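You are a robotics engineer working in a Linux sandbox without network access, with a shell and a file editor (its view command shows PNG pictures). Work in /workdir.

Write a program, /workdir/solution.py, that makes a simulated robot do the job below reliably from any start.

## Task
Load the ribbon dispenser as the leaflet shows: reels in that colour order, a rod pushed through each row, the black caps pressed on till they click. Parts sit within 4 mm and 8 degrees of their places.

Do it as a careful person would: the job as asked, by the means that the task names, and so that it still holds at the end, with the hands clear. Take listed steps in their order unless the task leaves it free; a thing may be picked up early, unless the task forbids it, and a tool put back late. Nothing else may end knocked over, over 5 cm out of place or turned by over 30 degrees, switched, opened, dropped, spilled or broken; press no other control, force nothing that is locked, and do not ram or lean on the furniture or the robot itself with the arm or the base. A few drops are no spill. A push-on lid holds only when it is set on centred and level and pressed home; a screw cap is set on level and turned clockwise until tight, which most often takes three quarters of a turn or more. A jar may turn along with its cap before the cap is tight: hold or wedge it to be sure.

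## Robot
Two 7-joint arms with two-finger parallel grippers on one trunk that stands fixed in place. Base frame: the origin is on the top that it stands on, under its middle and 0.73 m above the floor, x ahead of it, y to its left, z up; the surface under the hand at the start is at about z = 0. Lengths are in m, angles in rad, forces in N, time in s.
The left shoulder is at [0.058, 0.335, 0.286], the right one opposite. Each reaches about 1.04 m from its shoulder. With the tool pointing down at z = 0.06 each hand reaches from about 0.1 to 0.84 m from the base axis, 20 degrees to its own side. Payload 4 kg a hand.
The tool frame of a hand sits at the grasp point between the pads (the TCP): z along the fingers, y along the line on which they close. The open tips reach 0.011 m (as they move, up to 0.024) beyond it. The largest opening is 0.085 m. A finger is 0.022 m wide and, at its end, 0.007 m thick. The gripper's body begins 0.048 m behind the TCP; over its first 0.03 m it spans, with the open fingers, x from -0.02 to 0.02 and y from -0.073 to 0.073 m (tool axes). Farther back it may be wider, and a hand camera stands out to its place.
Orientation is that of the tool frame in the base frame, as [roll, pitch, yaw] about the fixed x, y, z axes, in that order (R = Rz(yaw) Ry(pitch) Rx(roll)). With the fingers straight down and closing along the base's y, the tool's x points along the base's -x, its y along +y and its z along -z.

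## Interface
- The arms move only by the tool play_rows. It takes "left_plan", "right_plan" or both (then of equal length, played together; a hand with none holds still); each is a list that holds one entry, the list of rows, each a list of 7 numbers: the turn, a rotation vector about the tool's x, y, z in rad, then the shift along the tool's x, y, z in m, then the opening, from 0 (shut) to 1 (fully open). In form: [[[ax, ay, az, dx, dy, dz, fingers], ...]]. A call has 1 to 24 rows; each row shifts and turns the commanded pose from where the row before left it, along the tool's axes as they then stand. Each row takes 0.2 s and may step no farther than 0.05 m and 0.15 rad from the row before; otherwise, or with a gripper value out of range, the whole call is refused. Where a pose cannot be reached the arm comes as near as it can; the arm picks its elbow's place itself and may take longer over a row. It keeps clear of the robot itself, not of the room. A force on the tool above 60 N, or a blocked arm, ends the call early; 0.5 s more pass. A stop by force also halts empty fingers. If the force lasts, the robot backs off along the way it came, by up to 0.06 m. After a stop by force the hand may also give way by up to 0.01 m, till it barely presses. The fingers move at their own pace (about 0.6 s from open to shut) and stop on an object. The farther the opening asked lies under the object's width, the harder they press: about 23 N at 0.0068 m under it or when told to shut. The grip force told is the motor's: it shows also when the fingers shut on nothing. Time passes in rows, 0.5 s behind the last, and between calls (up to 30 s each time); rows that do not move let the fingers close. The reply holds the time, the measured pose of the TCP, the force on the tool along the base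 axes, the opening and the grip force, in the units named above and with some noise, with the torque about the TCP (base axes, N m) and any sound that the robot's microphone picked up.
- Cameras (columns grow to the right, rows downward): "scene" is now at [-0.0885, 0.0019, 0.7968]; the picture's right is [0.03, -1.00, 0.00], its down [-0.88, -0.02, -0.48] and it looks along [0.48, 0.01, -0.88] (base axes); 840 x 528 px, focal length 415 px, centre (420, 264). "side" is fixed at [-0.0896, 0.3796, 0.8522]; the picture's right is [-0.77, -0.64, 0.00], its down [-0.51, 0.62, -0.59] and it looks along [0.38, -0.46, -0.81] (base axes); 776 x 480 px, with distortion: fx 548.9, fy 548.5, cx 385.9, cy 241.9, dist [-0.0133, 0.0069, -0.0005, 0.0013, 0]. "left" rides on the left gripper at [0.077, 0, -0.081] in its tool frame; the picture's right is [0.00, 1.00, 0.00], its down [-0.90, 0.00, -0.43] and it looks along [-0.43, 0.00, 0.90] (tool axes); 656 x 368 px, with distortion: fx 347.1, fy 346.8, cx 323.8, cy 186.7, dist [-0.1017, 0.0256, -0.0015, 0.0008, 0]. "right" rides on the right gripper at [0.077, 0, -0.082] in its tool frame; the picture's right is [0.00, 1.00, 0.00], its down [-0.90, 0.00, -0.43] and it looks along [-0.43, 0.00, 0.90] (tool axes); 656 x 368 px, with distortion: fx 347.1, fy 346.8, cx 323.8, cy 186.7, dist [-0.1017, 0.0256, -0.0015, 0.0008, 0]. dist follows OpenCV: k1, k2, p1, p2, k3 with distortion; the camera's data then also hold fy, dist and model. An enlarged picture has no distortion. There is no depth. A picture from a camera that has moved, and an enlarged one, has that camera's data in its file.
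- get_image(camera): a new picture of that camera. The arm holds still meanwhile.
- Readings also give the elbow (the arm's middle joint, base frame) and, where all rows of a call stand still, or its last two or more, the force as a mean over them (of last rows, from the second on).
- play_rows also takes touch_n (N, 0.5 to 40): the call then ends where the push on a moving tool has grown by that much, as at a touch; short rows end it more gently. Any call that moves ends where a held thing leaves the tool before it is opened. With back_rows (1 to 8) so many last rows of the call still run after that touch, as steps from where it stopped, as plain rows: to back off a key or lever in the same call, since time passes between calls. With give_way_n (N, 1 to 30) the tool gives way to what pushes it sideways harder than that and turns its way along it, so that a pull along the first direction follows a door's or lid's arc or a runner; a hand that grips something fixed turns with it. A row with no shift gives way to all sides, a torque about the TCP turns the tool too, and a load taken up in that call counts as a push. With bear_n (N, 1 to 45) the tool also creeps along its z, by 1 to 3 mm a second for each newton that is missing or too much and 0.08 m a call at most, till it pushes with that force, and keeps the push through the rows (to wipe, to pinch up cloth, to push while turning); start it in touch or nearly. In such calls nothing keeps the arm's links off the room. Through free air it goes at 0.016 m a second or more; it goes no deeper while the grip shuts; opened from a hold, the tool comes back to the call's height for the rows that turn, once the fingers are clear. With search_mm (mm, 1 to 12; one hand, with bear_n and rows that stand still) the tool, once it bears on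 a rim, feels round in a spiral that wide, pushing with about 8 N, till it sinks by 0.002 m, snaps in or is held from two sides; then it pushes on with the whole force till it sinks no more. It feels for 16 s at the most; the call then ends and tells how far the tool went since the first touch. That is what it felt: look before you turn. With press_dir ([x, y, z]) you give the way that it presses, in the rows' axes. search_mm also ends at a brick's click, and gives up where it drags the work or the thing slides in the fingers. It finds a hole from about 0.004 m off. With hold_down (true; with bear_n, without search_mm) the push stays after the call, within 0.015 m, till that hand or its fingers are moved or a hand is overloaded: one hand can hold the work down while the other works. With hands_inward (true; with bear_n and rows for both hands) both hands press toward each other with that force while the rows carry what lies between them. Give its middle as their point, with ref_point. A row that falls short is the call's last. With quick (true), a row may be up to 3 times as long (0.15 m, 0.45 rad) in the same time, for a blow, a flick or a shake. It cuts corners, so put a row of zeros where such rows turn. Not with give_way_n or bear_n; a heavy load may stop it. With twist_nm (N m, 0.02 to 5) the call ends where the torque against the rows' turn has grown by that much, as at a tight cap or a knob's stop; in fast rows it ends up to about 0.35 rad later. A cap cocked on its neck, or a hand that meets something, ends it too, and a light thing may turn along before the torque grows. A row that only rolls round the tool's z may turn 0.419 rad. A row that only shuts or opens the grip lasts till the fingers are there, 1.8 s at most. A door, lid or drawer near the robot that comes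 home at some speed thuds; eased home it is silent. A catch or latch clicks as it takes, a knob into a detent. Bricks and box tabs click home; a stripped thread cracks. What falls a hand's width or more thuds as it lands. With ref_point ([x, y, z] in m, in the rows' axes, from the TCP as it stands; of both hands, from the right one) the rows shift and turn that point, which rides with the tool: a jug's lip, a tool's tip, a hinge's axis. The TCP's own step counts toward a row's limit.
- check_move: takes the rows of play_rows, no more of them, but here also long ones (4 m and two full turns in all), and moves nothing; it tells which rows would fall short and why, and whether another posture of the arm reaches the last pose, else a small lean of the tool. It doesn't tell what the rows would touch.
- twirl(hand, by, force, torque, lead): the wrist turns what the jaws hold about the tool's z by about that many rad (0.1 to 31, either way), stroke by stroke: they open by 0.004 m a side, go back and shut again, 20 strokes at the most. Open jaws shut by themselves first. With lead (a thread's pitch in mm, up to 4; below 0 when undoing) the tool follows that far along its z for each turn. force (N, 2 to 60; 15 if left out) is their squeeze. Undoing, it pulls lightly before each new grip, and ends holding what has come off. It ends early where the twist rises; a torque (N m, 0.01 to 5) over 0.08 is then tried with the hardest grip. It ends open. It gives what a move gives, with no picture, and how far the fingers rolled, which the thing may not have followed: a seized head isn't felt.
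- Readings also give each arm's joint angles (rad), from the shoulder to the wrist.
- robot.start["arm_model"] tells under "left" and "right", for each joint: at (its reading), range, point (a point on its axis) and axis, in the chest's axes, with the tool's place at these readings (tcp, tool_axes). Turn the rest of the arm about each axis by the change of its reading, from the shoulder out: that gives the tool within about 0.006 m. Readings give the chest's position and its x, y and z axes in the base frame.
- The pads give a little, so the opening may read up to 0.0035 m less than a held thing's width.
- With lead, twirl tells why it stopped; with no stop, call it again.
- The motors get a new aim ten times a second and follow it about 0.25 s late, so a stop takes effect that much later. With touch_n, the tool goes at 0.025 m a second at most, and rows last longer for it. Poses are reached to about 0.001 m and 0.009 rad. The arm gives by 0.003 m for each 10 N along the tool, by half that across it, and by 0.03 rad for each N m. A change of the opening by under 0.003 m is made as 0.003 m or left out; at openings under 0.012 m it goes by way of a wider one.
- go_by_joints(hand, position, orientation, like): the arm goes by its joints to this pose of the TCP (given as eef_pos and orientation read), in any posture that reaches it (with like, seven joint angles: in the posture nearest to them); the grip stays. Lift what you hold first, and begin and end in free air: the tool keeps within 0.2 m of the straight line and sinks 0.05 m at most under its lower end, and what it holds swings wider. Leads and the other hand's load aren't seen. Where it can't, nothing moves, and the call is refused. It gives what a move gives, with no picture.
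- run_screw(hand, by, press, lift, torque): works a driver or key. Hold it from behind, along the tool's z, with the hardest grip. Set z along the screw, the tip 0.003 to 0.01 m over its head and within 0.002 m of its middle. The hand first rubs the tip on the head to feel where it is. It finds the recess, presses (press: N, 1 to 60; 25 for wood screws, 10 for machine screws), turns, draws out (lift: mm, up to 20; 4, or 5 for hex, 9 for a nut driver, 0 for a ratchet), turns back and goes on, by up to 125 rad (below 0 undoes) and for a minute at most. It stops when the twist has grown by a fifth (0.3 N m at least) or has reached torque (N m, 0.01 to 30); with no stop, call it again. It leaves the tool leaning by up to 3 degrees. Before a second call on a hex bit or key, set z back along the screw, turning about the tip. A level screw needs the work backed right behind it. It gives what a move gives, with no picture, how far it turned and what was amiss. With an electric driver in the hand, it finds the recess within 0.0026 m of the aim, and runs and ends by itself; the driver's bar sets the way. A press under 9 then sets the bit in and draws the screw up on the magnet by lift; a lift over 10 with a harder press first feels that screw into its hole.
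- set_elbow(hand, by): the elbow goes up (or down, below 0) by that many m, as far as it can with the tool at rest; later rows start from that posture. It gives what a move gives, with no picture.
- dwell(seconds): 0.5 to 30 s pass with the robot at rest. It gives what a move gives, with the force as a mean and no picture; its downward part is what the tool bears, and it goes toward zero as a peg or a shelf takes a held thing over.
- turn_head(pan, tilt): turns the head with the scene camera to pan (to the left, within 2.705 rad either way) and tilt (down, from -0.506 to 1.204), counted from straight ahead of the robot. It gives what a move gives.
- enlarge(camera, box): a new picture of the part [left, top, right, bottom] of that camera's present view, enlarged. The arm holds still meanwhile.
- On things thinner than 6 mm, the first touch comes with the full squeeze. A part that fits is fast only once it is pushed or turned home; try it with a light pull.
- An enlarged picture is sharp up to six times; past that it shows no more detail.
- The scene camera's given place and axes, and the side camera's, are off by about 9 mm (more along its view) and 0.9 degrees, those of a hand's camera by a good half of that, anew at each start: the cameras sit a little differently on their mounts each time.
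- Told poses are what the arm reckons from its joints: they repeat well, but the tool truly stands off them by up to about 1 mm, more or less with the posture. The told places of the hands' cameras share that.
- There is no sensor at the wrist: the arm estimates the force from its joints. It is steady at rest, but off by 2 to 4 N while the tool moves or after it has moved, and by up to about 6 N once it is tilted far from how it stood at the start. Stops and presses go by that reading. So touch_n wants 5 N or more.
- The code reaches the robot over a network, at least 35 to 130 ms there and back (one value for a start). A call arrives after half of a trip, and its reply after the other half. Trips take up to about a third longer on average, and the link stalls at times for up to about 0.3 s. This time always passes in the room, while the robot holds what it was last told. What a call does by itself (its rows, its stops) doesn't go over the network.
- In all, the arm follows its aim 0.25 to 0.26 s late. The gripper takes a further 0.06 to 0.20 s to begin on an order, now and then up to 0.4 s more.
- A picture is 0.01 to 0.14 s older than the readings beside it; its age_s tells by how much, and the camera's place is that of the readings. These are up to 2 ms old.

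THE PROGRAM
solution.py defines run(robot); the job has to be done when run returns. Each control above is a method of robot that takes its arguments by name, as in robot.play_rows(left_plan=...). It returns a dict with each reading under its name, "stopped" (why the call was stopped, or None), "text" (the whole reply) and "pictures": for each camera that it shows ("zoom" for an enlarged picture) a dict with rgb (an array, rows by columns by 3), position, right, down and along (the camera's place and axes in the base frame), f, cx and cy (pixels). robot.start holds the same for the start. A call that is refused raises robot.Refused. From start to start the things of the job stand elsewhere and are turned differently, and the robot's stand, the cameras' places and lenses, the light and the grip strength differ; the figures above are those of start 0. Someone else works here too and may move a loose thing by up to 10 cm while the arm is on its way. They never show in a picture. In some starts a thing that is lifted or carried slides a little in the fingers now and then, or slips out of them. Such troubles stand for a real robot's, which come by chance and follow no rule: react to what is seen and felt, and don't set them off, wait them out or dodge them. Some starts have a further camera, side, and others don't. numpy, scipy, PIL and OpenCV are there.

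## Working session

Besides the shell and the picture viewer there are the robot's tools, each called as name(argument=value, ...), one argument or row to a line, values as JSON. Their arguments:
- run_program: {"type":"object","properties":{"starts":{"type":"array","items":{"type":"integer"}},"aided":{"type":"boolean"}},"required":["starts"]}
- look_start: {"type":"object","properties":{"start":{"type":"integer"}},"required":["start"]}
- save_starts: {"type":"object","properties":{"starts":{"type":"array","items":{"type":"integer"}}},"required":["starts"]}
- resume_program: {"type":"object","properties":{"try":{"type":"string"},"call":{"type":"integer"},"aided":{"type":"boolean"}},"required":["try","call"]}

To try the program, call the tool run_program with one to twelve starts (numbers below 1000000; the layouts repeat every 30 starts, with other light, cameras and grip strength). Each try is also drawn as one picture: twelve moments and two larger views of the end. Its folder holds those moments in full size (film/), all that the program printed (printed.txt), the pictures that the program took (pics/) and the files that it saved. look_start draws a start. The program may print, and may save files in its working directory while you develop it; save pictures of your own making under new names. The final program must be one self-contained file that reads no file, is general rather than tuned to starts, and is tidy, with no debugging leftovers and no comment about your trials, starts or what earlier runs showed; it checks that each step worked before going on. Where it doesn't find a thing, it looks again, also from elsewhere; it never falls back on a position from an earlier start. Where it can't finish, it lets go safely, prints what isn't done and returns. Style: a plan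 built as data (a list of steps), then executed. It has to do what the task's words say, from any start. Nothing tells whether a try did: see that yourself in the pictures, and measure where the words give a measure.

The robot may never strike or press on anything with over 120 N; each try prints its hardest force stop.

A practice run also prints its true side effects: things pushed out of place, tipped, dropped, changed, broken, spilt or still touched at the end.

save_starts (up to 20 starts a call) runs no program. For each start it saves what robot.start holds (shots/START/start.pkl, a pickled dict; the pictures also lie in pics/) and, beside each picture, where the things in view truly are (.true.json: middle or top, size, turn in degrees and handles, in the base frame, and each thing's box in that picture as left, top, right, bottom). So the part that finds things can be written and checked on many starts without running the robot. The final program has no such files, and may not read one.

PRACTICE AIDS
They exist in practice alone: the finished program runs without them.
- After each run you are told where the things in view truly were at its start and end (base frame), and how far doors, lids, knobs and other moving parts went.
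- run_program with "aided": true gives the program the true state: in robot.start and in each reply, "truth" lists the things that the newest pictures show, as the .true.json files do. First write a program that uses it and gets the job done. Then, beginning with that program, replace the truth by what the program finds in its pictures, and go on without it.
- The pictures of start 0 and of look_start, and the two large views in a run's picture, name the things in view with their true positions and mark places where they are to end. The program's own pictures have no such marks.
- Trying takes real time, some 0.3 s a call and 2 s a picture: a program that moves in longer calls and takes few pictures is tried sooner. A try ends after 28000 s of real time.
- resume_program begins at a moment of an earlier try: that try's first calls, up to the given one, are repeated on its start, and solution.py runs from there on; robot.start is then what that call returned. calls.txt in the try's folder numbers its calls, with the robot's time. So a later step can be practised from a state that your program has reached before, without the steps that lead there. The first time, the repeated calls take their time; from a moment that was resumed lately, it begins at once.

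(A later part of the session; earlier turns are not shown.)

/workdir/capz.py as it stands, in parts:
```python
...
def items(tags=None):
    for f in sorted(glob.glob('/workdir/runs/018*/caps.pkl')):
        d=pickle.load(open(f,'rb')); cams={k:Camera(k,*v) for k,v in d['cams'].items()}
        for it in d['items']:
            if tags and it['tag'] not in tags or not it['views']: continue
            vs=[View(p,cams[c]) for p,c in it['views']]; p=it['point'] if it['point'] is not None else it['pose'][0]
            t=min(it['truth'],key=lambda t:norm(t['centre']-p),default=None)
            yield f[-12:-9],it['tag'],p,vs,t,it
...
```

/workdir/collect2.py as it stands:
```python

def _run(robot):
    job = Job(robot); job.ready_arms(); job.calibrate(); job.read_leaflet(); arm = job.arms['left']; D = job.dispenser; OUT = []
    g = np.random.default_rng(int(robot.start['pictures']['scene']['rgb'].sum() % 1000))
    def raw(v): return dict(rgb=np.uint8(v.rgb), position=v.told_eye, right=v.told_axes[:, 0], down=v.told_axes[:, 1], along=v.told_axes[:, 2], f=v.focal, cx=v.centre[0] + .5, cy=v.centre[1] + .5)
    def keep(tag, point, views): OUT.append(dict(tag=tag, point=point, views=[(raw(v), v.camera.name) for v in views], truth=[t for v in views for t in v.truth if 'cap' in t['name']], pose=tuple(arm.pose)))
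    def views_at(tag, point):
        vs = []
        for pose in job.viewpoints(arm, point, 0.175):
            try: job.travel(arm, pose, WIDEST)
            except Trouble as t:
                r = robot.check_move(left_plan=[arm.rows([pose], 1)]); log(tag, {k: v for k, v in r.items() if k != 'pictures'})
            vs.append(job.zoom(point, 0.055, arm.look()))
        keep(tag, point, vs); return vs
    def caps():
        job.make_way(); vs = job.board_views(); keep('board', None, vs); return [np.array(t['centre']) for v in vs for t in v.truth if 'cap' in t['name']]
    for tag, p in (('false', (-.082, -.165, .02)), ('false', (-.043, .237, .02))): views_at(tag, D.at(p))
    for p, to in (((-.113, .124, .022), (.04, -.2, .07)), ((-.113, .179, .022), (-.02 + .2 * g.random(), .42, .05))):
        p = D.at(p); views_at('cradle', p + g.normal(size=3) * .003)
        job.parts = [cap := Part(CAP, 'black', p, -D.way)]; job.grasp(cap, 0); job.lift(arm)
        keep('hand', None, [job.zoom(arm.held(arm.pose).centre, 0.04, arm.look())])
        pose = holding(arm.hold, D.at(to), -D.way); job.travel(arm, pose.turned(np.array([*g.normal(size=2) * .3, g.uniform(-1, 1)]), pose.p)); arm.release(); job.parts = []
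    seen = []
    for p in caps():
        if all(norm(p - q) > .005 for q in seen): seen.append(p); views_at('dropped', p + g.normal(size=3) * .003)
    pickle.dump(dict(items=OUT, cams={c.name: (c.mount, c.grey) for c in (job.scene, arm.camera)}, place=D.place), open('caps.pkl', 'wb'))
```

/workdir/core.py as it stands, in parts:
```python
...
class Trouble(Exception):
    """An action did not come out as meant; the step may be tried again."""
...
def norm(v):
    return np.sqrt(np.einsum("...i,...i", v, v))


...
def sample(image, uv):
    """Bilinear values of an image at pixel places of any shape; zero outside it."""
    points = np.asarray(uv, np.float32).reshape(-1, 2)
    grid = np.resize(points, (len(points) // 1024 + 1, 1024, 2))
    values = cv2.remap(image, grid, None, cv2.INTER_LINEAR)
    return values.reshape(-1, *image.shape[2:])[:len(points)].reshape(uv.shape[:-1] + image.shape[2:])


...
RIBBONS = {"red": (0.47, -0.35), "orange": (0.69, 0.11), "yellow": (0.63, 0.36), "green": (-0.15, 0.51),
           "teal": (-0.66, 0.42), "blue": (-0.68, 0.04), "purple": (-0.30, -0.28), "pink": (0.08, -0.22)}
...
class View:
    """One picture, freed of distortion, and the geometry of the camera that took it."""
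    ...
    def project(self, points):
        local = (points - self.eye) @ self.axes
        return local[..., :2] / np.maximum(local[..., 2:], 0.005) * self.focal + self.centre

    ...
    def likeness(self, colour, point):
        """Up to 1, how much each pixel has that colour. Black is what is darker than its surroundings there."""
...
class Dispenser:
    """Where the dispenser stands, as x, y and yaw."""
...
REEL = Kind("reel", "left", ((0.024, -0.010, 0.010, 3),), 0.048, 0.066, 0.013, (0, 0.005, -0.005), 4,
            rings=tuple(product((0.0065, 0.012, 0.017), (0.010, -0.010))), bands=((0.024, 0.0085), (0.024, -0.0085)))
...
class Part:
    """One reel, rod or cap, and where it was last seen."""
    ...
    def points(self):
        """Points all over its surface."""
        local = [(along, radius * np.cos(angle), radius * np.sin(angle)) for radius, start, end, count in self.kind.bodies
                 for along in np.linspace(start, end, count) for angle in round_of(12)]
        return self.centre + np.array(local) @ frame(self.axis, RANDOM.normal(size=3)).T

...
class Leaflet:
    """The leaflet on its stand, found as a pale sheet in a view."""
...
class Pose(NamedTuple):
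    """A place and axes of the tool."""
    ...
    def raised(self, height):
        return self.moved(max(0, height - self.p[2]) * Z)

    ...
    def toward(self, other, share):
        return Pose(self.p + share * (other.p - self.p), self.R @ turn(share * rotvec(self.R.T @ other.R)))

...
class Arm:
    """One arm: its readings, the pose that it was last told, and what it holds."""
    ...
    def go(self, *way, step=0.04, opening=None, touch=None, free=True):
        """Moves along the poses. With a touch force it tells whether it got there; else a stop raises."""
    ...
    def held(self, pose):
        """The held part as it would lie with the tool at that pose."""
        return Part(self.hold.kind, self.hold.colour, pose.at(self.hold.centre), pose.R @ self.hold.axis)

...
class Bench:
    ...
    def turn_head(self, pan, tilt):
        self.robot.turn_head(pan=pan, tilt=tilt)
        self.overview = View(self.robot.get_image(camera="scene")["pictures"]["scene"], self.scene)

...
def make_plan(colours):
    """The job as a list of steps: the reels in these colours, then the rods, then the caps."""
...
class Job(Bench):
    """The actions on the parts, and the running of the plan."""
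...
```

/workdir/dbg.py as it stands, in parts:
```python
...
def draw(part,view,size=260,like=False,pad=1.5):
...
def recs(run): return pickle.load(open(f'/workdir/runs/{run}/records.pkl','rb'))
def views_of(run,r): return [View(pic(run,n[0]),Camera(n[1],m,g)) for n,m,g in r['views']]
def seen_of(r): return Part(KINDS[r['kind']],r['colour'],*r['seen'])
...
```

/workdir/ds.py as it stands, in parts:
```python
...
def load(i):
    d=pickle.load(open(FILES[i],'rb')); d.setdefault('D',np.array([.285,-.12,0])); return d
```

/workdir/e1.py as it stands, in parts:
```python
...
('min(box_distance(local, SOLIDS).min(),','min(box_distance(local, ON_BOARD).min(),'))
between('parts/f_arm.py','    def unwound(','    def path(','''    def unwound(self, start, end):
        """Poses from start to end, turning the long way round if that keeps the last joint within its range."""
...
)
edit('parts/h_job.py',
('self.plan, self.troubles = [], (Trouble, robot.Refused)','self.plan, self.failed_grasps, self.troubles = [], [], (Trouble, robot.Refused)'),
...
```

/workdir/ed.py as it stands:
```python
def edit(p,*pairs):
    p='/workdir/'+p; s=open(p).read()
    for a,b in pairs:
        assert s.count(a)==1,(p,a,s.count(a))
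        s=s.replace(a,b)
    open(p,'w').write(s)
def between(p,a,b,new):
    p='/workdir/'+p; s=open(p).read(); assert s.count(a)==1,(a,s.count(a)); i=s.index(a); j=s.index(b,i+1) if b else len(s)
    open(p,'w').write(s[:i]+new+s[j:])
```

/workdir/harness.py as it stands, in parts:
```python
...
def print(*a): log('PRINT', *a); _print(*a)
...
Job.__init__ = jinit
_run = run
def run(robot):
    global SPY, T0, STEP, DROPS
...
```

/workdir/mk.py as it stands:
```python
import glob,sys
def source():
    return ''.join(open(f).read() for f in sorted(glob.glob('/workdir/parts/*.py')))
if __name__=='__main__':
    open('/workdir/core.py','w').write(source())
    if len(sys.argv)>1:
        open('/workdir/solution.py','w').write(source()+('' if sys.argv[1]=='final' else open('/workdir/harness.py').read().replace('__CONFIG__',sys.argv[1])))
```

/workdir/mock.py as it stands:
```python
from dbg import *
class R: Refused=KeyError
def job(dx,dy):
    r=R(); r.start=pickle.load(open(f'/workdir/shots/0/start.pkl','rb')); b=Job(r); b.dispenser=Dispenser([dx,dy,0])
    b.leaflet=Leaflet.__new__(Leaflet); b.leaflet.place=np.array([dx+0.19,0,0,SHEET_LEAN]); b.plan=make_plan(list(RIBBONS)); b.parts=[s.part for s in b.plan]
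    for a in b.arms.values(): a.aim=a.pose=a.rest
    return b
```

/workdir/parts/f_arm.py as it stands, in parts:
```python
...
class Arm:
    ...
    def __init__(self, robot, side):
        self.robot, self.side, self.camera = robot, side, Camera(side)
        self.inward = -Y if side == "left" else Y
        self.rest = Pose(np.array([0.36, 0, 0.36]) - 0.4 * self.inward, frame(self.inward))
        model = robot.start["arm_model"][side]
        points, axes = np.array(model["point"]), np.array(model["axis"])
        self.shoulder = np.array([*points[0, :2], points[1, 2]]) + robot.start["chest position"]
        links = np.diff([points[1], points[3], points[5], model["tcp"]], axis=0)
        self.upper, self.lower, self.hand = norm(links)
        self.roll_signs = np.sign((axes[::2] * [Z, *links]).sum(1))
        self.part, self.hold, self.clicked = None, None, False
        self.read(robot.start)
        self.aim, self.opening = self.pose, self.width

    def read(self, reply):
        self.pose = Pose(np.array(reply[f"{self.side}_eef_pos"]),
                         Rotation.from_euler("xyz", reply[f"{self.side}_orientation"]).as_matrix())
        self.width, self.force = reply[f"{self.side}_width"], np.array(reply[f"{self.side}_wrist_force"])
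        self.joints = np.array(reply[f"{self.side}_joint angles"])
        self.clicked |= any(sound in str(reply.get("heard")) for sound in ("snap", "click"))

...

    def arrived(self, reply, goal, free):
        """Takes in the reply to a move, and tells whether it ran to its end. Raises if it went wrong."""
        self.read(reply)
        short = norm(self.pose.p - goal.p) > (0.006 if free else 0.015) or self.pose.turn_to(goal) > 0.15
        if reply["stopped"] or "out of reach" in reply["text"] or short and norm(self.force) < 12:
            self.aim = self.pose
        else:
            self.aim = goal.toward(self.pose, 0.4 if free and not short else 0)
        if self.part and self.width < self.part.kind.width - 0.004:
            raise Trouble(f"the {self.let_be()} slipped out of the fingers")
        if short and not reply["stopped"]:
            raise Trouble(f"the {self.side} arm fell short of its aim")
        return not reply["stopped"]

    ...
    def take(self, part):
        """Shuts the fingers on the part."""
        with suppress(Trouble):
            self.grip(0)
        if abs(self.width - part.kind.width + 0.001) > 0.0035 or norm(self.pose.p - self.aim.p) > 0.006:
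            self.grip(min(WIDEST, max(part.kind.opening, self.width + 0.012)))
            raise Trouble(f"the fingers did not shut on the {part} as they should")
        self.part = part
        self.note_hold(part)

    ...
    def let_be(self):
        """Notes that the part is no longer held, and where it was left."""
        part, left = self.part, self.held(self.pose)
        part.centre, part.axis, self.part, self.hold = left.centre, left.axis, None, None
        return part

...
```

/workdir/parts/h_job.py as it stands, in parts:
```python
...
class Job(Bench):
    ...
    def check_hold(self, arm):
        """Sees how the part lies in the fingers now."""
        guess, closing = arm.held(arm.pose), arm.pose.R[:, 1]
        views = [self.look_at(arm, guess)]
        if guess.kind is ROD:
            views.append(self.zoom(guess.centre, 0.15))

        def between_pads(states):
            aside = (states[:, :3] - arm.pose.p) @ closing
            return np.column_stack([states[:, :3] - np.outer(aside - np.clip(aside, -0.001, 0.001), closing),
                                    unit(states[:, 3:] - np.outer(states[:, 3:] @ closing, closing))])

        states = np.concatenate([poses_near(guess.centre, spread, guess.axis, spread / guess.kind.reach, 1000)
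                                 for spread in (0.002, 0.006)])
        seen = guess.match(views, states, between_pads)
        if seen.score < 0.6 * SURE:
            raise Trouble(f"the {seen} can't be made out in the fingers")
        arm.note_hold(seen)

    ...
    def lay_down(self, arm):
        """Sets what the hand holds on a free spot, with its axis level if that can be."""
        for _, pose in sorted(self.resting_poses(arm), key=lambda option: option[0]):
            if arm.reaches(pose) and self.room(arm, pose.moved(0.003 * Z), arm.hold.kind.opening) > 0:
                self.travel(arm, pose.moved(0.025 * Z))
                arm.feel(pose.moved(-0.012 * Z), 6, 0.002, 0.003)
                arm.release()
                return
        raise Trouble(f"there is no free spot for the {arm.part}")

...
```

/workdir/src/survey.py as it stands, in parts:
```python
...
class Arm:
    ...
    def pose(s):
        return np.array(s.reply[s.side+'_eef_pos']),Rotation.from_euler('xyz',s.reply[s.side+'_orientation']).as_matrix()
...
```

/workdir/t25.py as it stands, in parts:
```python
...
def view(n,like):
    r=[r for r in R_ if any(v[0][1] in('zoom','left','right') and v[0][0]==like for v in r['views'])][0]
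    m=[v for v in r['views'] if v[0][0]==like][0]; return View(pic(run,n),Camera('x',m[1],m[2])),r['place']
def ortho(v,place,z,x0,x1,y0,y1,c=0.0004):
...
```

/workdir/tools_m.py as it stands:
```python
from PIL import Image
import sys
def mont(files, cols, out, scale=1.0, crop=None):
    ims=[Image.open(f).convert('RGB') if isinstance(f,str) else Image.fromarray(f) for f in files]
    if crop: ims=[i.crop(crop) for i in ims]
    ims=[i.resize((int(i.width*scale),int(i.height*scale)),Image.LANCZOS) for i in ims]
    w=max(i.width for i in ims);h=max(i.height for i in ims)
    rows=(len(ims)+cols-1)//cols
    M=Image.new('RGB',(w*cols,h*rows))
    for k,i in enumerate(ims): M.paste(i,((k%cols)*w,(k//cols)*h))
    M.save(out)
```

View /workdir/runs/030_start7030/film.png

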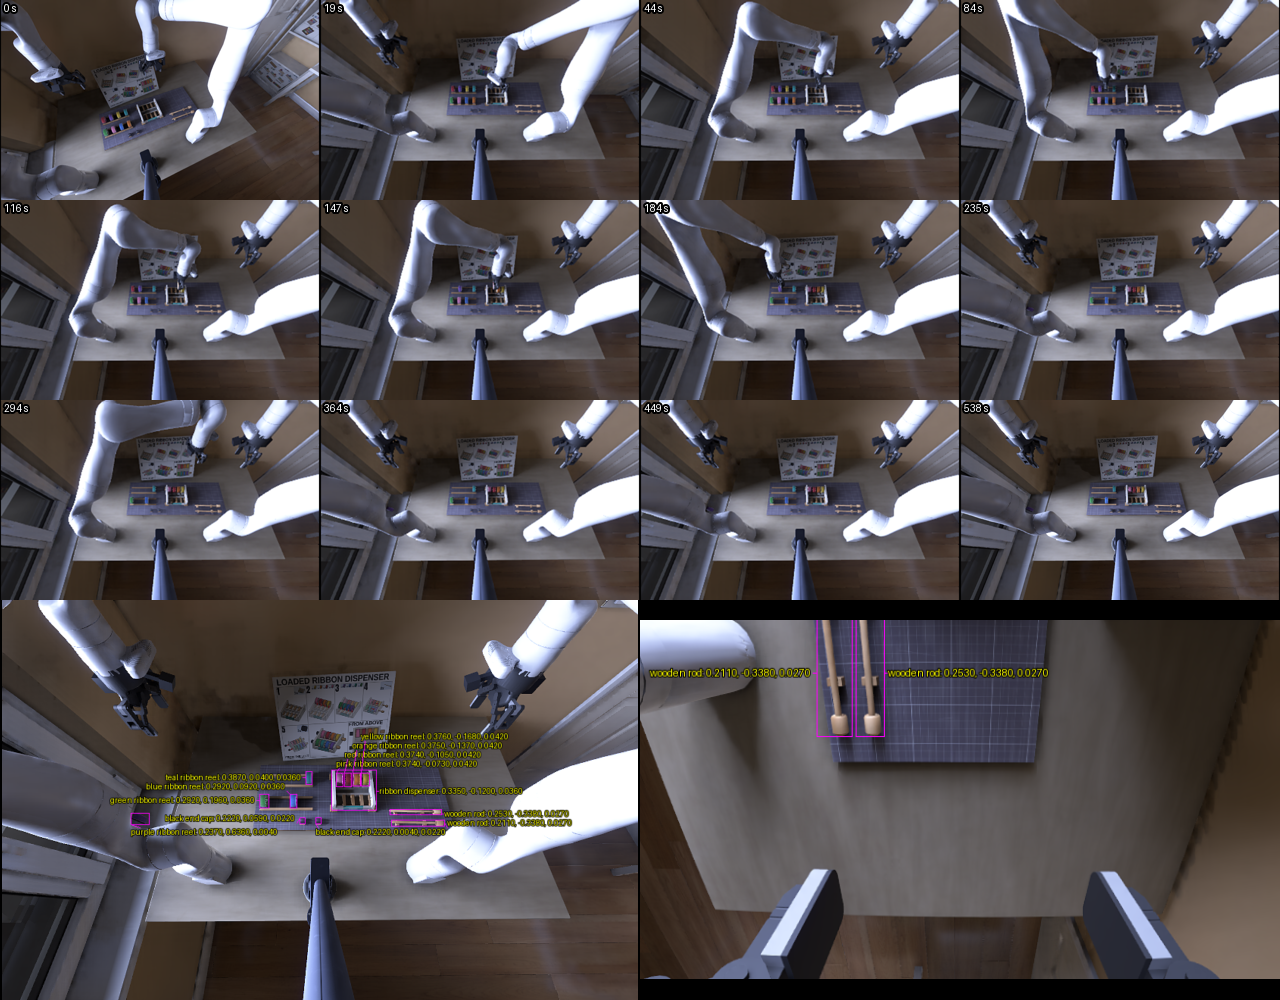

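```bash
cd /workdir && cp solution.py /tmp/sol_harness.py && cat > solution.py <<'E'
def run(robot):
    print(robot.start['text'][:900])
    r=robot.get_image(camera='left'); robot.enlarge(camera='scene',box=[380,180,520,268])
    r=robot.dwell(seconds=3); print(r['left_width'],r['left_grip_force'],r['left_wrist_force'])
E
sed -n '/^108 /,/^118 /p' runs/030_start7030/calls.txt
```

```text
108 193.4 s play_rows
109 194.3 s play_rows
110 196.1 s play_rows
111 197.8 s play_rows
112 198.8 s play_rows
113 199.0 s enlarge
114 203.4 s play_rows
115 204.4 s play_rows
116 207.5 s play_rows
117 209.8 s go_by_joints
118 210.0 s enlarge
```

resume_program(
  try="030_start7030",
  call=114,
  aided=true,
)

```text
start 7030: the program ran to its end; ended at 207 s after 3 calls; force stops 0; side effects: rb purple is still touched; picture: runs/031_start7030/film.png
truly, at the start (base frame, m): green ribbon reel middle [0.292, 0.196, 0.036], turned 0.0 degrees; teal ribbon reel middle [0.387, 0.04, 0.036], turned 0.0 degrees; blue ribbon reel middle [0.292, 0.092, 0.036], turned 0.0 degrees; purple ribbon reel middle [0.387, 0.144, 0.036], turned 0.0 degrees; wooden rod middle [0.253, -0.337, 0.027], turned -157.0 degrees; pink ribbon reel middle [0.292, 0.144, 0.036], turned 0.0 degrees; red ribbon reel middle [0.387, 0.196, 0.036], turned 0.0 degrees; orange ribbon reel middle [0.292, 0.04, 0.036], turned 0.0 degrees; yellow ribbon reel middle [0.387, 0.092, 0.036], turned 0.0 degrees; wooden rod middle [0.211, -0.338, 0.027], turned -157.0 degrees; black end cap middle [0.222, 0.004, 0.022], turned 0.0 degrees; black end cap middle [0.222, 0.059, 0.022], turned 0.0 degrees; ribbon dispenser middle [0.335, -0.12, 0.036], turned -90.0 degrees; ribbon leaflet middle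 [0.598, -0.057, 0.133], turned -85.0 degrees; ribbon work board middle [0.325, -0.12, 0.013], turned -90.0 degrees
truly, at the end (base frame, m): green ribbon reel middle [0.292, 0.196, 0.036], turned 0.0 degrees; teal ribbon reel middle [0.387, 0.04, 0.036], turned 0.0 degrees; blue ribbon reel middle [0.292, 0.092, 0.036], turned 0.0 degrees; purple ribbon reel middle [0.294, -0.152, 0.082], turned -41.0 degrees; wooden rod middle [0.253, -0.338, 0.027], turned -165.0 degrees; pink ribbon reel middle [0.374, -0.073, 0.042], turned 0.0 degrees; red ribbon reel middle [0.374, -0.105, 0.042], turned 0.0 degrees; orange ribbon reel middle [0.375, -0.137, 0.042], turned 0.0 degrees; yellow ribbon reel middle [0.376, -0.168, 0.042], turned 0.0 degrees; wooden rod middle [0.211, -0.338, 0.027], turned -165.0 degrees; black end cap middle [0.222, 0.004, 0.022], turned 0.0 degrees; black end cap middle [0.222, 0.059, 0.022], turned 0.0 degrees; ribbon dispenser middle [0.335, -0.12, 0.036], turned -90.0 degrees; ribbon work board middle [0.325, -0.12, 0.013], turned -90.0 degrees; ribbon leaflet middle [0.598, -0.057, 0.133], turned -85.0 degrees
time: 203.4
left_eef_pos: [0.2933, -0.1687, 0.1104]
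left_orientation: [3.14, -0.005, -1.576]
left_wrist_force: [1.1, -0.8, -0.5]
left_ft_torque: [-0.05, 0.43, -0.01]
left_width: 0.0432
left_grip_force: 29.7
left_joint angles: [1.018, 0.764, -0.199, 1.4, 0.161, 0.99, 0.326]
left_elbow: [0.2169, 0.0861, 0.5899]
right_eef_pos: [0.3607, -0.3995, 0.3597]
right_orientation: [-3.141, 0.0, 1.569]
right_wrist_force: [1.3, 0.1, 1.1]
right_ft_torque: [-0.08, 0.21, -0.01]
right_width: 0.0853
right_grip_force: 0.0
right_joint angles: [-0.391, -0.003, -0.157, 1.693, -0.002, 1.452, 1.803]
right_elbow: [0.055, -0.334, 0.7069]
left joints allow a turn about the tool's z of: [3.316, -4.189]
chest position: [0.0001, -0.0001, 0.2857]
chest axes: [[1.0, 0.0, 0.0], [0.0, 1.0, 0.0], [0.0, 0.0, 1.0]]
head pan, tilt: [-0.002, 1.1]
0.0432 29.9 [1.2, -0.8, -0.6]
```

```bash
cd /workdir && ls runs/031_start7030/pics; python3 -c "
from tools_m import *
import glob
F=sorted(glob.glob('runs/031_start7030/pics/*.png'))
mont([f for f in F if '000_' not in f],2,'v/a.png',0.8)"; grep -h 'TROUBLE.*slipped' runs/*start1/log.txt | cut -c1-140 | head; ls runs | grep 'start1$'
```

```text
140_left.json
140_left.png
141_zoom.json
141_zoom.png
010_start1
011_start1
012_start1
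015_start1
016_start1
017_start1
019_start1
```

View /workdir/v/a.png

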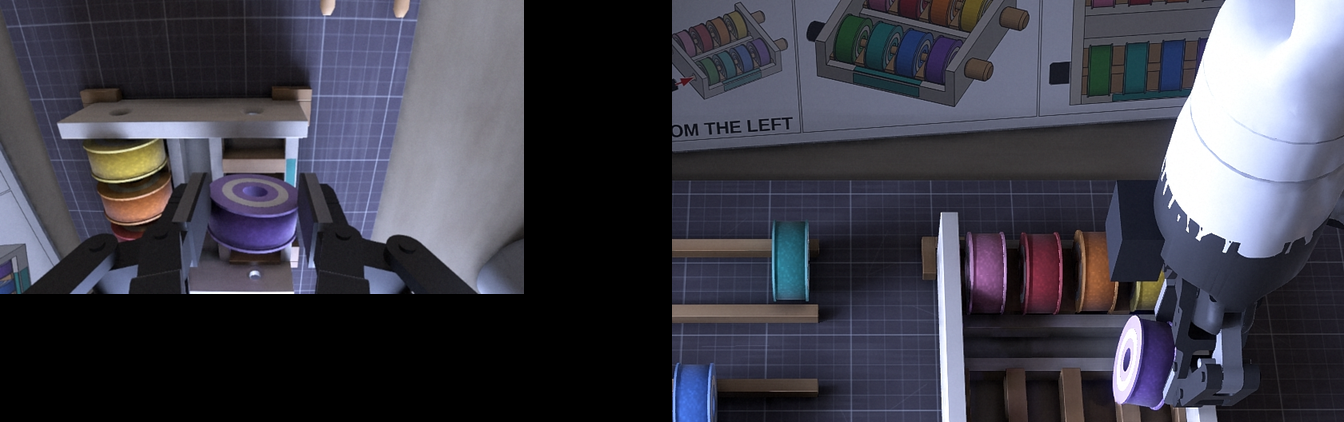

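```bash
cd /workdir && cat > e2.py <<'E'
from ed import *
edit('parts/f_arm.py',
('self.part, self.hold, self.clicked = None, None, False','self.part, self.hold, self.held_width, self.clicked = None, None, 0, False'),
('''        if self.part and self.width < self.part.kind.width - 0.004:
            raise Trouble(f"the {self.let_be()} slipped out of the fingers")
''','''        self.check_grip()
'''),
('''    def arrived(self''','''    def check_grip(self):
        """Raises if the fingers have closed further on what they hold. Unless they shut, it hangs at their tips."""
        if self.part and self.width < self.held_width - 0.003:
            self.read(self.robot.dwell(seconds=1))
            if self.width < 0.003:
                raise Trouble(f"the {self.let_be()} slipped out of the fingers")
            self.held_width, self.hold.centre = self.width, self.hold.centre + 0.01 * Z
            raise Trouble(f"the {self.part} has slid in the fingers")

    def arrived(self'''),
('''        self.part = part
''','''        self.part, self.held_width = part, self.width
'''))
edit('parts/h_job.py',
('for spread in (0.002, 0.006)])','for spread in (0.002, 0.006, 0.012)])'),
('''with its axis level if that can be."""
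''','''with its axis level if that can be."""
        with suppress(Trouble):
            self.check_hold(arm)
'''))
E
python3 e2.py && python3 mk.py '{}'
```

```text
(no output)
```

run_program(
  starts=[7030,1],
  aided=true,
)

```text
start 7030: the program ran to its end; ended at 544 s after 309 calls; force stops 0; side effects: none; picture: runs/032_start7030/film.png
truly, at the start (base frame, m): green ribbon reel middle [0.292, 0.196, 0.036], turned 0.0 degrees; teal ribbon reel middle [0.387, 0.04, 0.036], turned 0.0 degrees; blue ribbon reel middle [0.292, 0.092, 0.036], turned 0.0 degrees; purple ribbon reel middle [0.387, 0.144, 0.036], turned 0.0 degrees; wooden rod middle [0.253, -0.337, 0.027], turned -157.0 degrees; pink ribbon reel middle [0.292, 0.144, 0.036], turned 0.0 degrees; red ribbon reel middle [0.387, 0.196, 0.036], turned 0.0 degrees; orange ribbon reel middle [0.292, 0.04, 0.036], turned 0.0 degrees; yellow ribbon reel middle [0.387, 0.092, 0.036], turned 0.0 degrees; wooden rod middle [0.211, -0.338, 0.027], turned -157.0 degrees; black end cap middle [0.222, 0.004, 0.022], turned 0.0 degrees; black end cap middle [0.222, 0.059, 0.022], turned 0.0 degrees; ribbon dispenser middle [0.335, -0.12, 0.036], turned -90.0 degrees; ribbon leaflet middle [0.598, -0.057, 0.133], turned -85.0 degrees; ribbon work board middle [0.325, -0.12, 0.013], turned -90.0 degrees
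truly, at the end (base frame, m): green ribbon reel middle [0.296, -0.072, 0.042], turned 0.0 degrees; teal ribbon reel middle [0.296, -0.103, 0.042], turned 0.0 degrees; blue ribbon reel middle [0.296, -0.135, 0.042], turned 0.0 degrees; purple ribbon reel middle [0.296, -0.167, 0.042], turned 0.0 degrees; wooden rod middle [0.375, -0.125, 0.041], turned 180.0 degrees; pink ribbon reel middle [0.376, -0.071, 0.042], turned 0.0 degrees; red ribbon reel middle [0.376, -0.103, 0.042], turned 0.0 degrees; orange ribbon reel middle [0.375, -0.136, 0.042], turned 0.0 degrees; yellow ribbon reel middle [0.376, -0.167, 0.042], turned 0.0 degrees; wooden rod middle [0.295, -0.126, 0.041], turned 180.0 degrees; black end cap middle [0.295, -0.037, 0.041], turned 0.0 degrees; black end cap middle [0.375, -0.036, 0.041], turned 0.0 degrees; ribbon dispenser middle [0.335, -0.12, 0.036], turned -90.0 degrees
Done: the dispenser is loaded.

start 1: the program ran to its end; ended at 550 s after 307 calls; force stops 0; side effects: none; picture: runs/032_start1/film.png
truly, at the start (base frame, m): green ribbon reel middle [0.292, 0.346, 0.036], turned 0.0 degrees; teal ribbon reel middle [0.387, 0.19, 0.036], turned 0.0 degrees; blue ribbon reel middle [0.292, 0.242, 0.036], turned 0.0 degrees; purple ribbon reel middle [0.387, 0.294, 0.036], turned 0.0 degrees; wooden rod middle [0.253, -0.188, 0.027], turned -157.0 degrees; pink ribbon reel middle [0.292, 0.294, 0.036], turned 0.0 degrees; red ribbon reel middle [0.387, 0.346, 0.036], turned 0.0 degrees; orange ribbon reel middle [0.292, 0.19, 0.036], turned 0.0 degrees; yellow ribbon reel middle [0.387, 0.242, 0.036], turned 0.0 degrees; wooden rod middle [0.211, -0.188, 0.027], turned -157.0 degrees; black end cap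 middle [0.222, 0.154, 0.022], turned 0.0 degrees; black end cap middle [0.222, 0.209, 0.022], turned 0.0 degrees; ribbon dispenser middle [0.335, 0.03, 0.036], turned -90.0 degrees; ribbon leaflet middle [0.599, -0.017, 0.133], turned -86.0 degrees; ribbon work board middle [0.325, 0.03, 0.013], turned -90.0 degrees
truly, at the end (base frame, m): green ribbon reel middle [0.294, 0.079, 0.042], turned -180.0 degrees; teal ribbon reel middle [0.295, 0.047, 0.042], turned 0.0 degrees; blue ribbon reel middle [0.295, 0.015, 0.042], turned 0.0 degrees; purple ribbon reel middle [0.295, -0.017, 0.042], turned 0.0 degrees; wooden rod middle [0.375, 0.025, 0.041], turned -180.0 degrees; pink ribbon reel middle [0.374, 0.079, 0.042], turned -180.0 degrees; red ribbon reel middle [0.374, 0.047, 0.042], turned 0.0 degrees; orange ribbon reel middle [0.375, 0.014, 0.042], turned 0.0 degrees; yellow ribbon reel middle [0.376, -0.017, 0.042], turned 0.0 degrees; wooden rod middle [0.295, 0.025, 0.041], turned -180.0 degrees; black end cap middle [0.375, 0.114, 0.041], turned 1.0 degrees; black end cap middle [0.295, 0.114, 0.041], turned 178.0 degrees
Done: the dispenser is loaded.
```

```bash
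cd /workdir && cp core.py solution.py && cat >> solution.py <<'E'

def run(robot):
    np.set_printoptions(precision=1, suppress=True)
    a=Arm(robot,'left'); a.opening=0
    def show():
        r=robot.get_image(camera='left'); t=[t for t in r['truth'] if 'purple' in t['name']][0]
        print(a.pose.p*1000,(np.array(t['centre'])-a.pose.p)*1000,t.get('tilt'),t.get('yaw'),a.width)
    show()
    s=a.aim.raised(0.11); a.go(s,step=0.025); show(); g=Pose(np.array([0.293,-0.1687,0.1104]),s.R)
    for k in (0.25,0.5,0.75,1): a.go(s.toward(g,k),step=0.025); show()
E
```

```text
(no output)
```

resume_program(
  try="030_start7030",
  call=113,
  aided=true,
)

```text
start 7030: the program crashed; ended at 204 s after 8 calls; force stops 0; side effects: none; picture: runs/033_start7030/film.png
truly, at the start (base frame, m): green ribbon reel middle [0.292, 0.196, 0.036], turned 0.0 degrees; teal ribbon reel middle [0.387, 0.04, 0.036], turned 0.0 degrees; blue ribbon reel middle [0.292, 0.092, 0.036], turned 0.0 degrees; purple ribbon reel middle [0.387, 0.144, 0.036], turned 0.0 degrees; wooden rod middle [0.253, -0.337, 0.027], turned -157.0 degrees; pink ribbon reel middle [0.292, 0.144, 0.036], turned 0.0 degrees; red ribbon reel middle [0.387, 0.196, 0.036], turned 0.0 degrees; orange ribbon reel middle [0.292, 0.04, 0.036], turned 0.0 degrees; yellow ribbon reel middle [0.387, 0.092, 0.036], turned 0.0 degrees; wooden rod middle [0.211, -0.338, 0.027], turned -157.0 degrees; black end cap middle [0.222, 0.004, 0.022], turned 0.0 degrees; black end cap middle [0.222, 0.059, 0.022], turned 0.0 degrees; ribbon dispenser middle [0.335, -0.12, 0.036], turned -90.0 degrees; ribbon leaflet middle [0.598, -0.057, 0.133], turned -85.0 degrees; ribbon work board middle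 [0.325, -0.12, 0.013], turned -90.0 degrees
truly, at the end (base frame, m): green ribbon reel middle [0.292, 0.196, 0.036], turned 0.0 degrees; teal ribbon reel middle [0.387, 0.04, 0.036], turned 0.0 degrees; blue ribbon reel middle [0.292, 0.092, 0.036], turned 0.0 degrees; purple ribbon reel middle [0.36, -0.018, 0.036], turned 0.0 degrees; wooden rod middle [0.253, -0.338, 0.027], turned -165.0 degrees; pink ribbon reel middle [0.374, -0.073, 0.042], turned 0.0 degrees; red ribbon reel middle [0.374, -0.105, 0.042], turned 0.0 degrees; orange ribbon reel middle [0.375, -0.137, 0.042], turned 0.0 degrees; yellow ribbon reel middle [0.376, -0.168, 0.042], turned 0.0 degrees; wooden rod middle [0.211, -0.338, 0.027], turned -165.0 degrees; black end cap middle [0.222, 0.004, 0.022], turned 0.0 degrees; black end cap middle [0.222, 0.059, 0.022], turned 0.0 degrees; ribbon dispenser middle [0.335, -0.12, 0.036], turned -90.0 degrees; ribbon work board middle [0.325, -0.12, 0.013], turned -90.0 degrees; ribbon leaflet middle [0.598, -0.057, 0.133], turned -85.0 degrees
[385.1 143.5  79.2] [  0.9   0.5 -12.2] 90 0.0 0.0472
[384.9 143.3 110.2] [  1.1   0.7 -12.2] 90 0.0 0.0472
[361.6  65.1 109.9] [  0.4   0.9 -11.9] 90 0.0 0.0472
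[338.9 -12.7 109.9] [  6.1  -5.3 -73.9] 90 0.0 0.0475
Traceback (most recent call last):
  File "solution.py", line 1626, in run
    for k in (0.25,0.5,0.75,1): a.go(s.toward(g,k),step=0.025); show()
                                ~~~~^^^^^^^^^^^^^^^^^^^^^^^^^^
  File "solution.py", line 852, in go
    raise Trouble(f"the {self.side} arm was stopped: {reply['stopped']}")
<run_path>.Trouble: the left arm was stopped: stopped in row 1 (left hand): the held thing left the tool; the commanded pose is now the measured one
```

```bash
cd /workdir && cat > mkres.py <<'E'
# solution.py = harness version + a run() that picks the job up in mid-try:  mkres.py RUN 'setup code'
import sys,os; from dbg import *
run,setup=sys.argv[1:3]; R_=recs(run); cams={}
for r in R_:
    for n,m,g in r['views']: cams.setdefault('scene' if n[1]=='zoom' and r['kind']!='cap' else n[1],(m.tolist(),np.array(g).tolist()))
os.system("python3 mk.py '{}'")
s=open('solution.py').read().replace('_run = run\n','''def _run(robot):
    job=Job(robot); cams=%r
    for k,c in dict(scene=job.scene,left=job.arms['left'].camera,right=job.arms['right'].camera).items():
        if k in cams: c.mount,c.grey=map(np.array,cams[k])
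    job.dispenser=Dispenser(%r); job.turn_head(0,1.1); job.leaflet=Leaflet(job.overview)
    plan=job.plan=make_plan('yellow orange red pink purple blue teal green'.split()); job.parts=[s.part for s in plan]; L,R=job.arms.values()
%s
'''%(cams,R_[-1]['place'].tolist(),''.join('    '+l+'\n' for l in setup.split('\n'))))
open('solution.py','w').write(s)
E
python3 mkres.py 030_start7030 'for s in plan[:4]: job.note_done(s)
job.survey([job.zoom(job.dispenser.at([0, y, LYING_Z]), 0.26) for y in (0.2, -0.2)],REEL,ROD)
L.part=plan[4].part; L.hold=Part(REEL,"purple",0.013*Z,X); L.held_width=0.0472; L.opening=0
try: L.check_grip()
except Trouble as t: print(t)
job.persist(job.review); job.perform(plan[4])'
```

```text
(no output)
```

resume_program(
  try="030_start7030",
  call=114,
  aided=true,
)

```text
start 7030: the program ran to its end; ended at 262 s after 33 calls; force stops 0; side effects: none; picture: runs/034_start7030/film.png
truly, at the start (base frame, m): green ribbon reel middle [0.292, 0.196, 0.036], turned 0.0 degrees; teal ribbon reel middle [0.387, 0.04, 0.036], turned 0.0 degrees; blue ribbon reel middle [0.292, 0.092, 0.036], turned 0.0 degrees; purple ribbon reel middle [0.387, 0.144, 0.036], turned 0.0 degrees; wooden rod middle [0.253, -0.337, 0.027], turned -157.0 degrees; pink ribbon reel middle [0.292, 0.144, 0.036], turned 0.0 degrees; red ribbon reel middle [0.387, 0.196, 0.036], turned 0.0 degrees; orange ribbon reel middle [0.292, 0.04, 0.036], turned 0.0 degrees; yellow ribbon reel middle [0.387, 0.092, 0.036], turned 0.0 degrees; wooden rod middle [0.211, -0.338, 0.027], turned -157.0 degrees; black end cap middle [0.222, 0.004, 0.022], turned 0.0 degrees; black end cap middle [0.222, 0.059, 0.022], turned 0.0 degrees; ribbon dispenser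 middle [0.335, -0.12, 0.036], turned -90.0 degrees; ribbon leaflet middle [0.598, -0.057, 0.133], turned -85.0 degrees; ribbon work board middle [0.325, -0.12, 0.013], turned -90.0 degrees
truly, at the end (base frame, m): green ribbon reel middle [0.292, 0.196, 0.036], turned 0.0 degrees; teal ribbon reel middle [0.387, 0.04, 0.036], turned 0.0 degrees; blue ribbon reel middle [0.292, 0.092, 0.036], turned 0.0 degrees; purple ribbon reel middle [0.294, -0.169, 0.042], turned 0.0 degrees; wooden rod middle [0.253, -0.338, 0.027], turned -170.0 degrees; pink ribbon reel middle [0.374, -0.073, 0.042], turned 0.0 degrees; red ribbon reel middle [0.374, -0.105, 0.042], turned 0.0 degrees; orange ribbon reel middle [0.375, -0.137, 0.042], turned 0.0 degrees; yellow ribbon reel middle [0.376, -0.168, 0.042], turned 0.0 degrees; wooden rod middle [0.211, -0.338, 0.027], turned -170.0 degrees; black end cap middle [0.222, 0.004, 0.022], turned 0.0 degrees; black end cap middle [0.222, 0.059, 0.022], turned 0.0 degrees; ribbon dispenser middle [0.335, -0.12, 0.036], turned -90.0 degrees; ribbon work board middle [0.325, -0.12, 0.013], turned -90.0 degrees; ribbon leaflet middle [0.598, -0.057, 0.133], turned -85.0 degrees
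```

```bash
cd /workdir && grep -v 'shows_done\|   fit\|sightings' runs/034*/log.txt | cut -c1-200
```

```text
   check_hold [6] purple reel score 0.56 at [ 292.3 -167.9  125.9] axis [0.0, -1.0, 0.01] err [-1.7  0.1 -3.1] true yaw -2.0 tilt 90
   feel left 8 calls 3 False [-0.5 -0.   9.4] F [ 0.7 -1.8  0.8] w 47.2
STEP purple reel of the near row try 1 call 16 t 231.6 real 30 cpu 13
   inspect [18, 20] purple reel score 0.55 at [293.7 -11.9  35.1] axis [-0.0, -1.0, 0.0] err [-2.3 -0.9 -0.9] true yaw 0.0 tilt 90
   feel left 23 calls 1 True [0.4 0.2 0.2] F [ 0.6 -0.8  1.3] w 65.9
   check_hold [28] purple reel score 0.53 at [ 292.  -168.2   95.2] axis [-0.0, -1.0, 0.01] err [-1.  -0.2 -1.8] true yaw 0.0 tilt 90
   feel left 30 calls 1 True [0.6 0.3 0.4] F [1.2 0.  0.4] w 46.8
END calls 33 t 261.8 real 46
```

```bash
cd /workdir && cat > t27.py <<'E'
from mock import *
r=recs('030_start7030')[-3]; m=[v for q in recs('030_start7030') for v in q['views'] if v[0][1]=='left'][0]
f='runs/031_start7030/pics/140_left.png'; d=json.load(open(f[:-3]+'json')); d['rgb']=np.array(Image.open(f).convert('RGB'))
b=job(.335,-.12); a=b.arms['left']; a.camera.mount,a.camera.grey=m[1:]; v=View(d,a.camera)
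a.pose=a.aim=Pose(np.array([0.2933,-0.1687,0.1104]),Rotation.from_euler('xyz',[3.14,-0.005,-1.576]).as_matrix())
b.look_at=lambda arm,p:v; ims=[]
for k in range(3):
    a.hold=Part(REEL,'purple',0.023*Z,X); a.part=b.parts[6]
    try: b.check_hold(a)
    except Trouble as t: print(t)
    h=a.held(a.pose); print(h.centre*1000,h.axis.round(2).tolist()); ims.append(draw(h,v))
mont(ims,3,'v/a.png')
E
python3 t27.py
```

```text
[ 293.3 -148.9   75.4] [-0.01, -1.0, -0.05]
[ 293.3 -149.7   75.8] [-0.01, -1.0, -0.08]
[ 293.3 -149.6   75.8] [-0.01, -1.0, -0.08]
```

View /workdir/v/a.png

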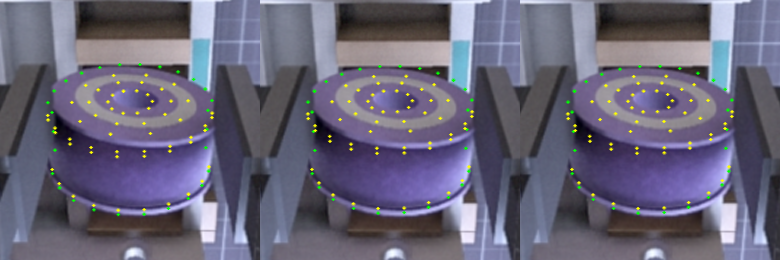

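```bash
cd /workdir && cat t22.py; grep -n 'sightings' runs/030_start8012/log.txt | head -12 | cut -c1-150
```

```text
from dbg import *
import core
W=[]; _min=min
def mn(*a,**k):
    r=_min(*a,**k)
    if isinstance(r,tuple) and isinstance(r[1],list): W.append(round(float(r[0]),3))
    return r
core.min=mn
T='yellow orange red pink purple blue teal green'.split(); seen=set()
for f in sorted(glob.glob('runs/0[12]*/log.txt'),reverse=True):
    run=f.split('/')[1]
    if int(run[:3])<16 or run[4:] in seen: continue
    try:
        L=[l.split() for l in open(f'runs/{run}/calls.txt') if l.strip()[:1].isdigit()]
        N=[(int(l[0]),l[3]) for l in L if l[3] in('get_image','enlarge')]
        ov=[n for n,k in N if k=='get_image'][0]; z=[n for n,k in N if k=='enlarge'][2]
        o=View(pic(run,ov),Camera('scene')); v=View(pic(run,z),Camera('scene'))
    except Exception as e: continue
    seen.add(run[4:]); lf=Leaflet(o); print(run,lf.read(v)==T,W[-1],end='; ')
print()
for s in range(30):
    o=View(pickle.load(open(f'shots/{s}/start.pkl','rb'))['pictures']['scene'],Camera('scene')); lf=Leaflet(o); r=lf.read(o); print(s,r==T if r else None,W[-1],end='; ')
5:   sightings [34, 35] yellow reel 0.57[341 194  28]
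6:   sightings [34, 35] orange reel 0.61[245 141  28]
7:   sightings [34, 35] red reel 0.66[341 297  28]
8:   sightings [34, 35] pink reel 0.56[245 249  28] 0.41[341 297  28]
9:   sightings [34, 35] purple reel 0.53[341 250  28]
10:   sightings [34, 35] blue reel 0.57[245 194  28]
11:   sightings [34, 35] teal reel 0.64[341 140  28] 0.33[213  -9  28] 0.29[215 -40  28]
12:   sightings [34, 35] green reel 0.68[245 297  28]
13:   sightings [34, 35] wood rod 0.63[ 159 -235   28] 0.61[ 201 -242   28] 0.35[ 160 -189   28] 0.32[ 202 -194   28]
109:   sightings [230, 231] black cap 0.56[168 156  28] 0.53[168 103  28] 0.44[ 354 -112   28] 0.39[ 154 -278   28]
110:   sightings [230, 231] black cap 0.55[168 156  28] 0.54[168 102  28] 0.39[ 154 -278   28] 0.39[ 155 -184   28]
130:   sightings [271, 272] black cap 0.54[168 102  28] 0.45[215 -65  28] 0.43[ 354 -112   28] 0.42[ 155 -278   28]
```

```bash
cd /workdir && sed -i "s#runs/0\[12\]\*/log.txt#runs/0[3-9]*/log.txt#; /^print()/,\$d" t22.py && python3 t22.py; echo; grep -h 'sightings.* \(pink\|red\|orange\|yellow\|purple\|blue\|teal\|green\) reel' runs/03[02]*/log.txt | awk '{c=$4; s=substr($6,1,4); r=""; for(i=7;i<=NF;i++) if($i ~ /^0\.[0-9][0-9]\[/){r=substr($i,1,4);break}; if(s!=""){ if(!(c in lo)||s<lo[c])lo[c]=s; if(r>hi[c])hi[c]=r}} END{for(c in lo)print c,"lowest true",lo[c],"highest second",hi[c]}'
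```

```text
032_start7030 True 0.049; 032_start1 True 0.047; 030_start8012 True 0.049; 030_start6027 True 0.05; 030_start5019 True 0.052; 030_start4045 True 0.055; 030_start3023 True 0.061; 030_start2001 True 0.052; 030_start1006 True 0.051; 
orange lowest true 0.58 highest second 0.50
132, lowest true 134, highest second 
254, lowest true 256, highest second 
purple lowest true 0.53 highest second 
162, lowest true 164, highest second 
red lowest true 0.62 highest second 
284, lowest true 286, highest second 
yellow lowest true 0.57 highest second 
192, lowest true 194, highest second 
pink lowest true 0.54 highest second 0.42
314, lowest true 316, highest second 
222, lowest true 224, highest second 
green lowest true 0.64 highest second 
teal lowest true 0.59 highest second 0.38
blue lowest true 0.53 highest second 
```

```bash
cd /workdir && cat > t28.py <<'E'
from dbg import *
res={}
for f in sorted(glob.glob('runs/0[23]*/records.pkl')):
    run=f.split('/')[1]
    if int(run[:3]) not in (20,21,22,23,24,29,30,32): continue
    for r in recs(run):
        if r['who']=='inspect' and r['kind']=='reel' and r['truth'] and norm(r['seen'][0]-r['truth']['centre'])<0.005:
            try: vs=views_of(run,r)
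            except Exception: continue
            s=seen_of(r); P=s.centre+0.8*(s.points()-s.centre)
            v={c:np.mean([sample(w.likeness(c,s.centre),w.project(P)).mean() for w in vs]) for c in RIBBONS}
            t=v.pop(s.colour); o=max(v,key=v.get); res.setdefault(s.colour,[]).append((t-v[o],t,o,v[o],run))
for c,l in res.items(): print(c,len(l),['%.2f %s %.2f %s'%x[1:] for x in sorted(l)[:2]])
E
python3 t28.py
```

```text
yellow 16 ['0.68 orange 0.01 020_start2', '0.68 orange 0.00 030_start4045']
orange 18 ['0.58 yellow 0.01 029_start2', '0.67 yellow 0.00 032_start7030']
red 17 ['0.75 pink 0.16 032_start7030', '0.75 pink 0.15 030_start1006']
pink 16 ['0.59 red 0.02 030_start2001', '0.62 red 0.04 020_start2']
purple 17 ['0.66 pink 0.08 030_start3023', '0.67 pink 0.07 020_start2']
blue 14 ['0.59 teal 0.01 032_start7030', '0.67 teal 0.00 030_start8012']
teal 16 ['0.67 green 0.23 020_start11', '0.69 green 0.12 030_start3023']
green 16 ['0.76 yellow 0.03 030_start3023', '0.76 yellow 0.00 020_start11']
```

```bash
cd /workdir && sed -n '1,/^a,place=/p' t25.py > t29.py && cat >> t29.py <<'E'
vs=[view(n,k)[0] for n,k in ((525,526),(529,526),(566,567),(570,567))]
mont([ortho(v,place,0.022,-0.1,0.1,*ys,0.0005) for v,ys in zip(vs,[(0.04,0.12)]*2+[(-0.12,-0.04)]*2)],4,'v/a.png')
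E
python3 t29.py
```

```text
(no output)
```

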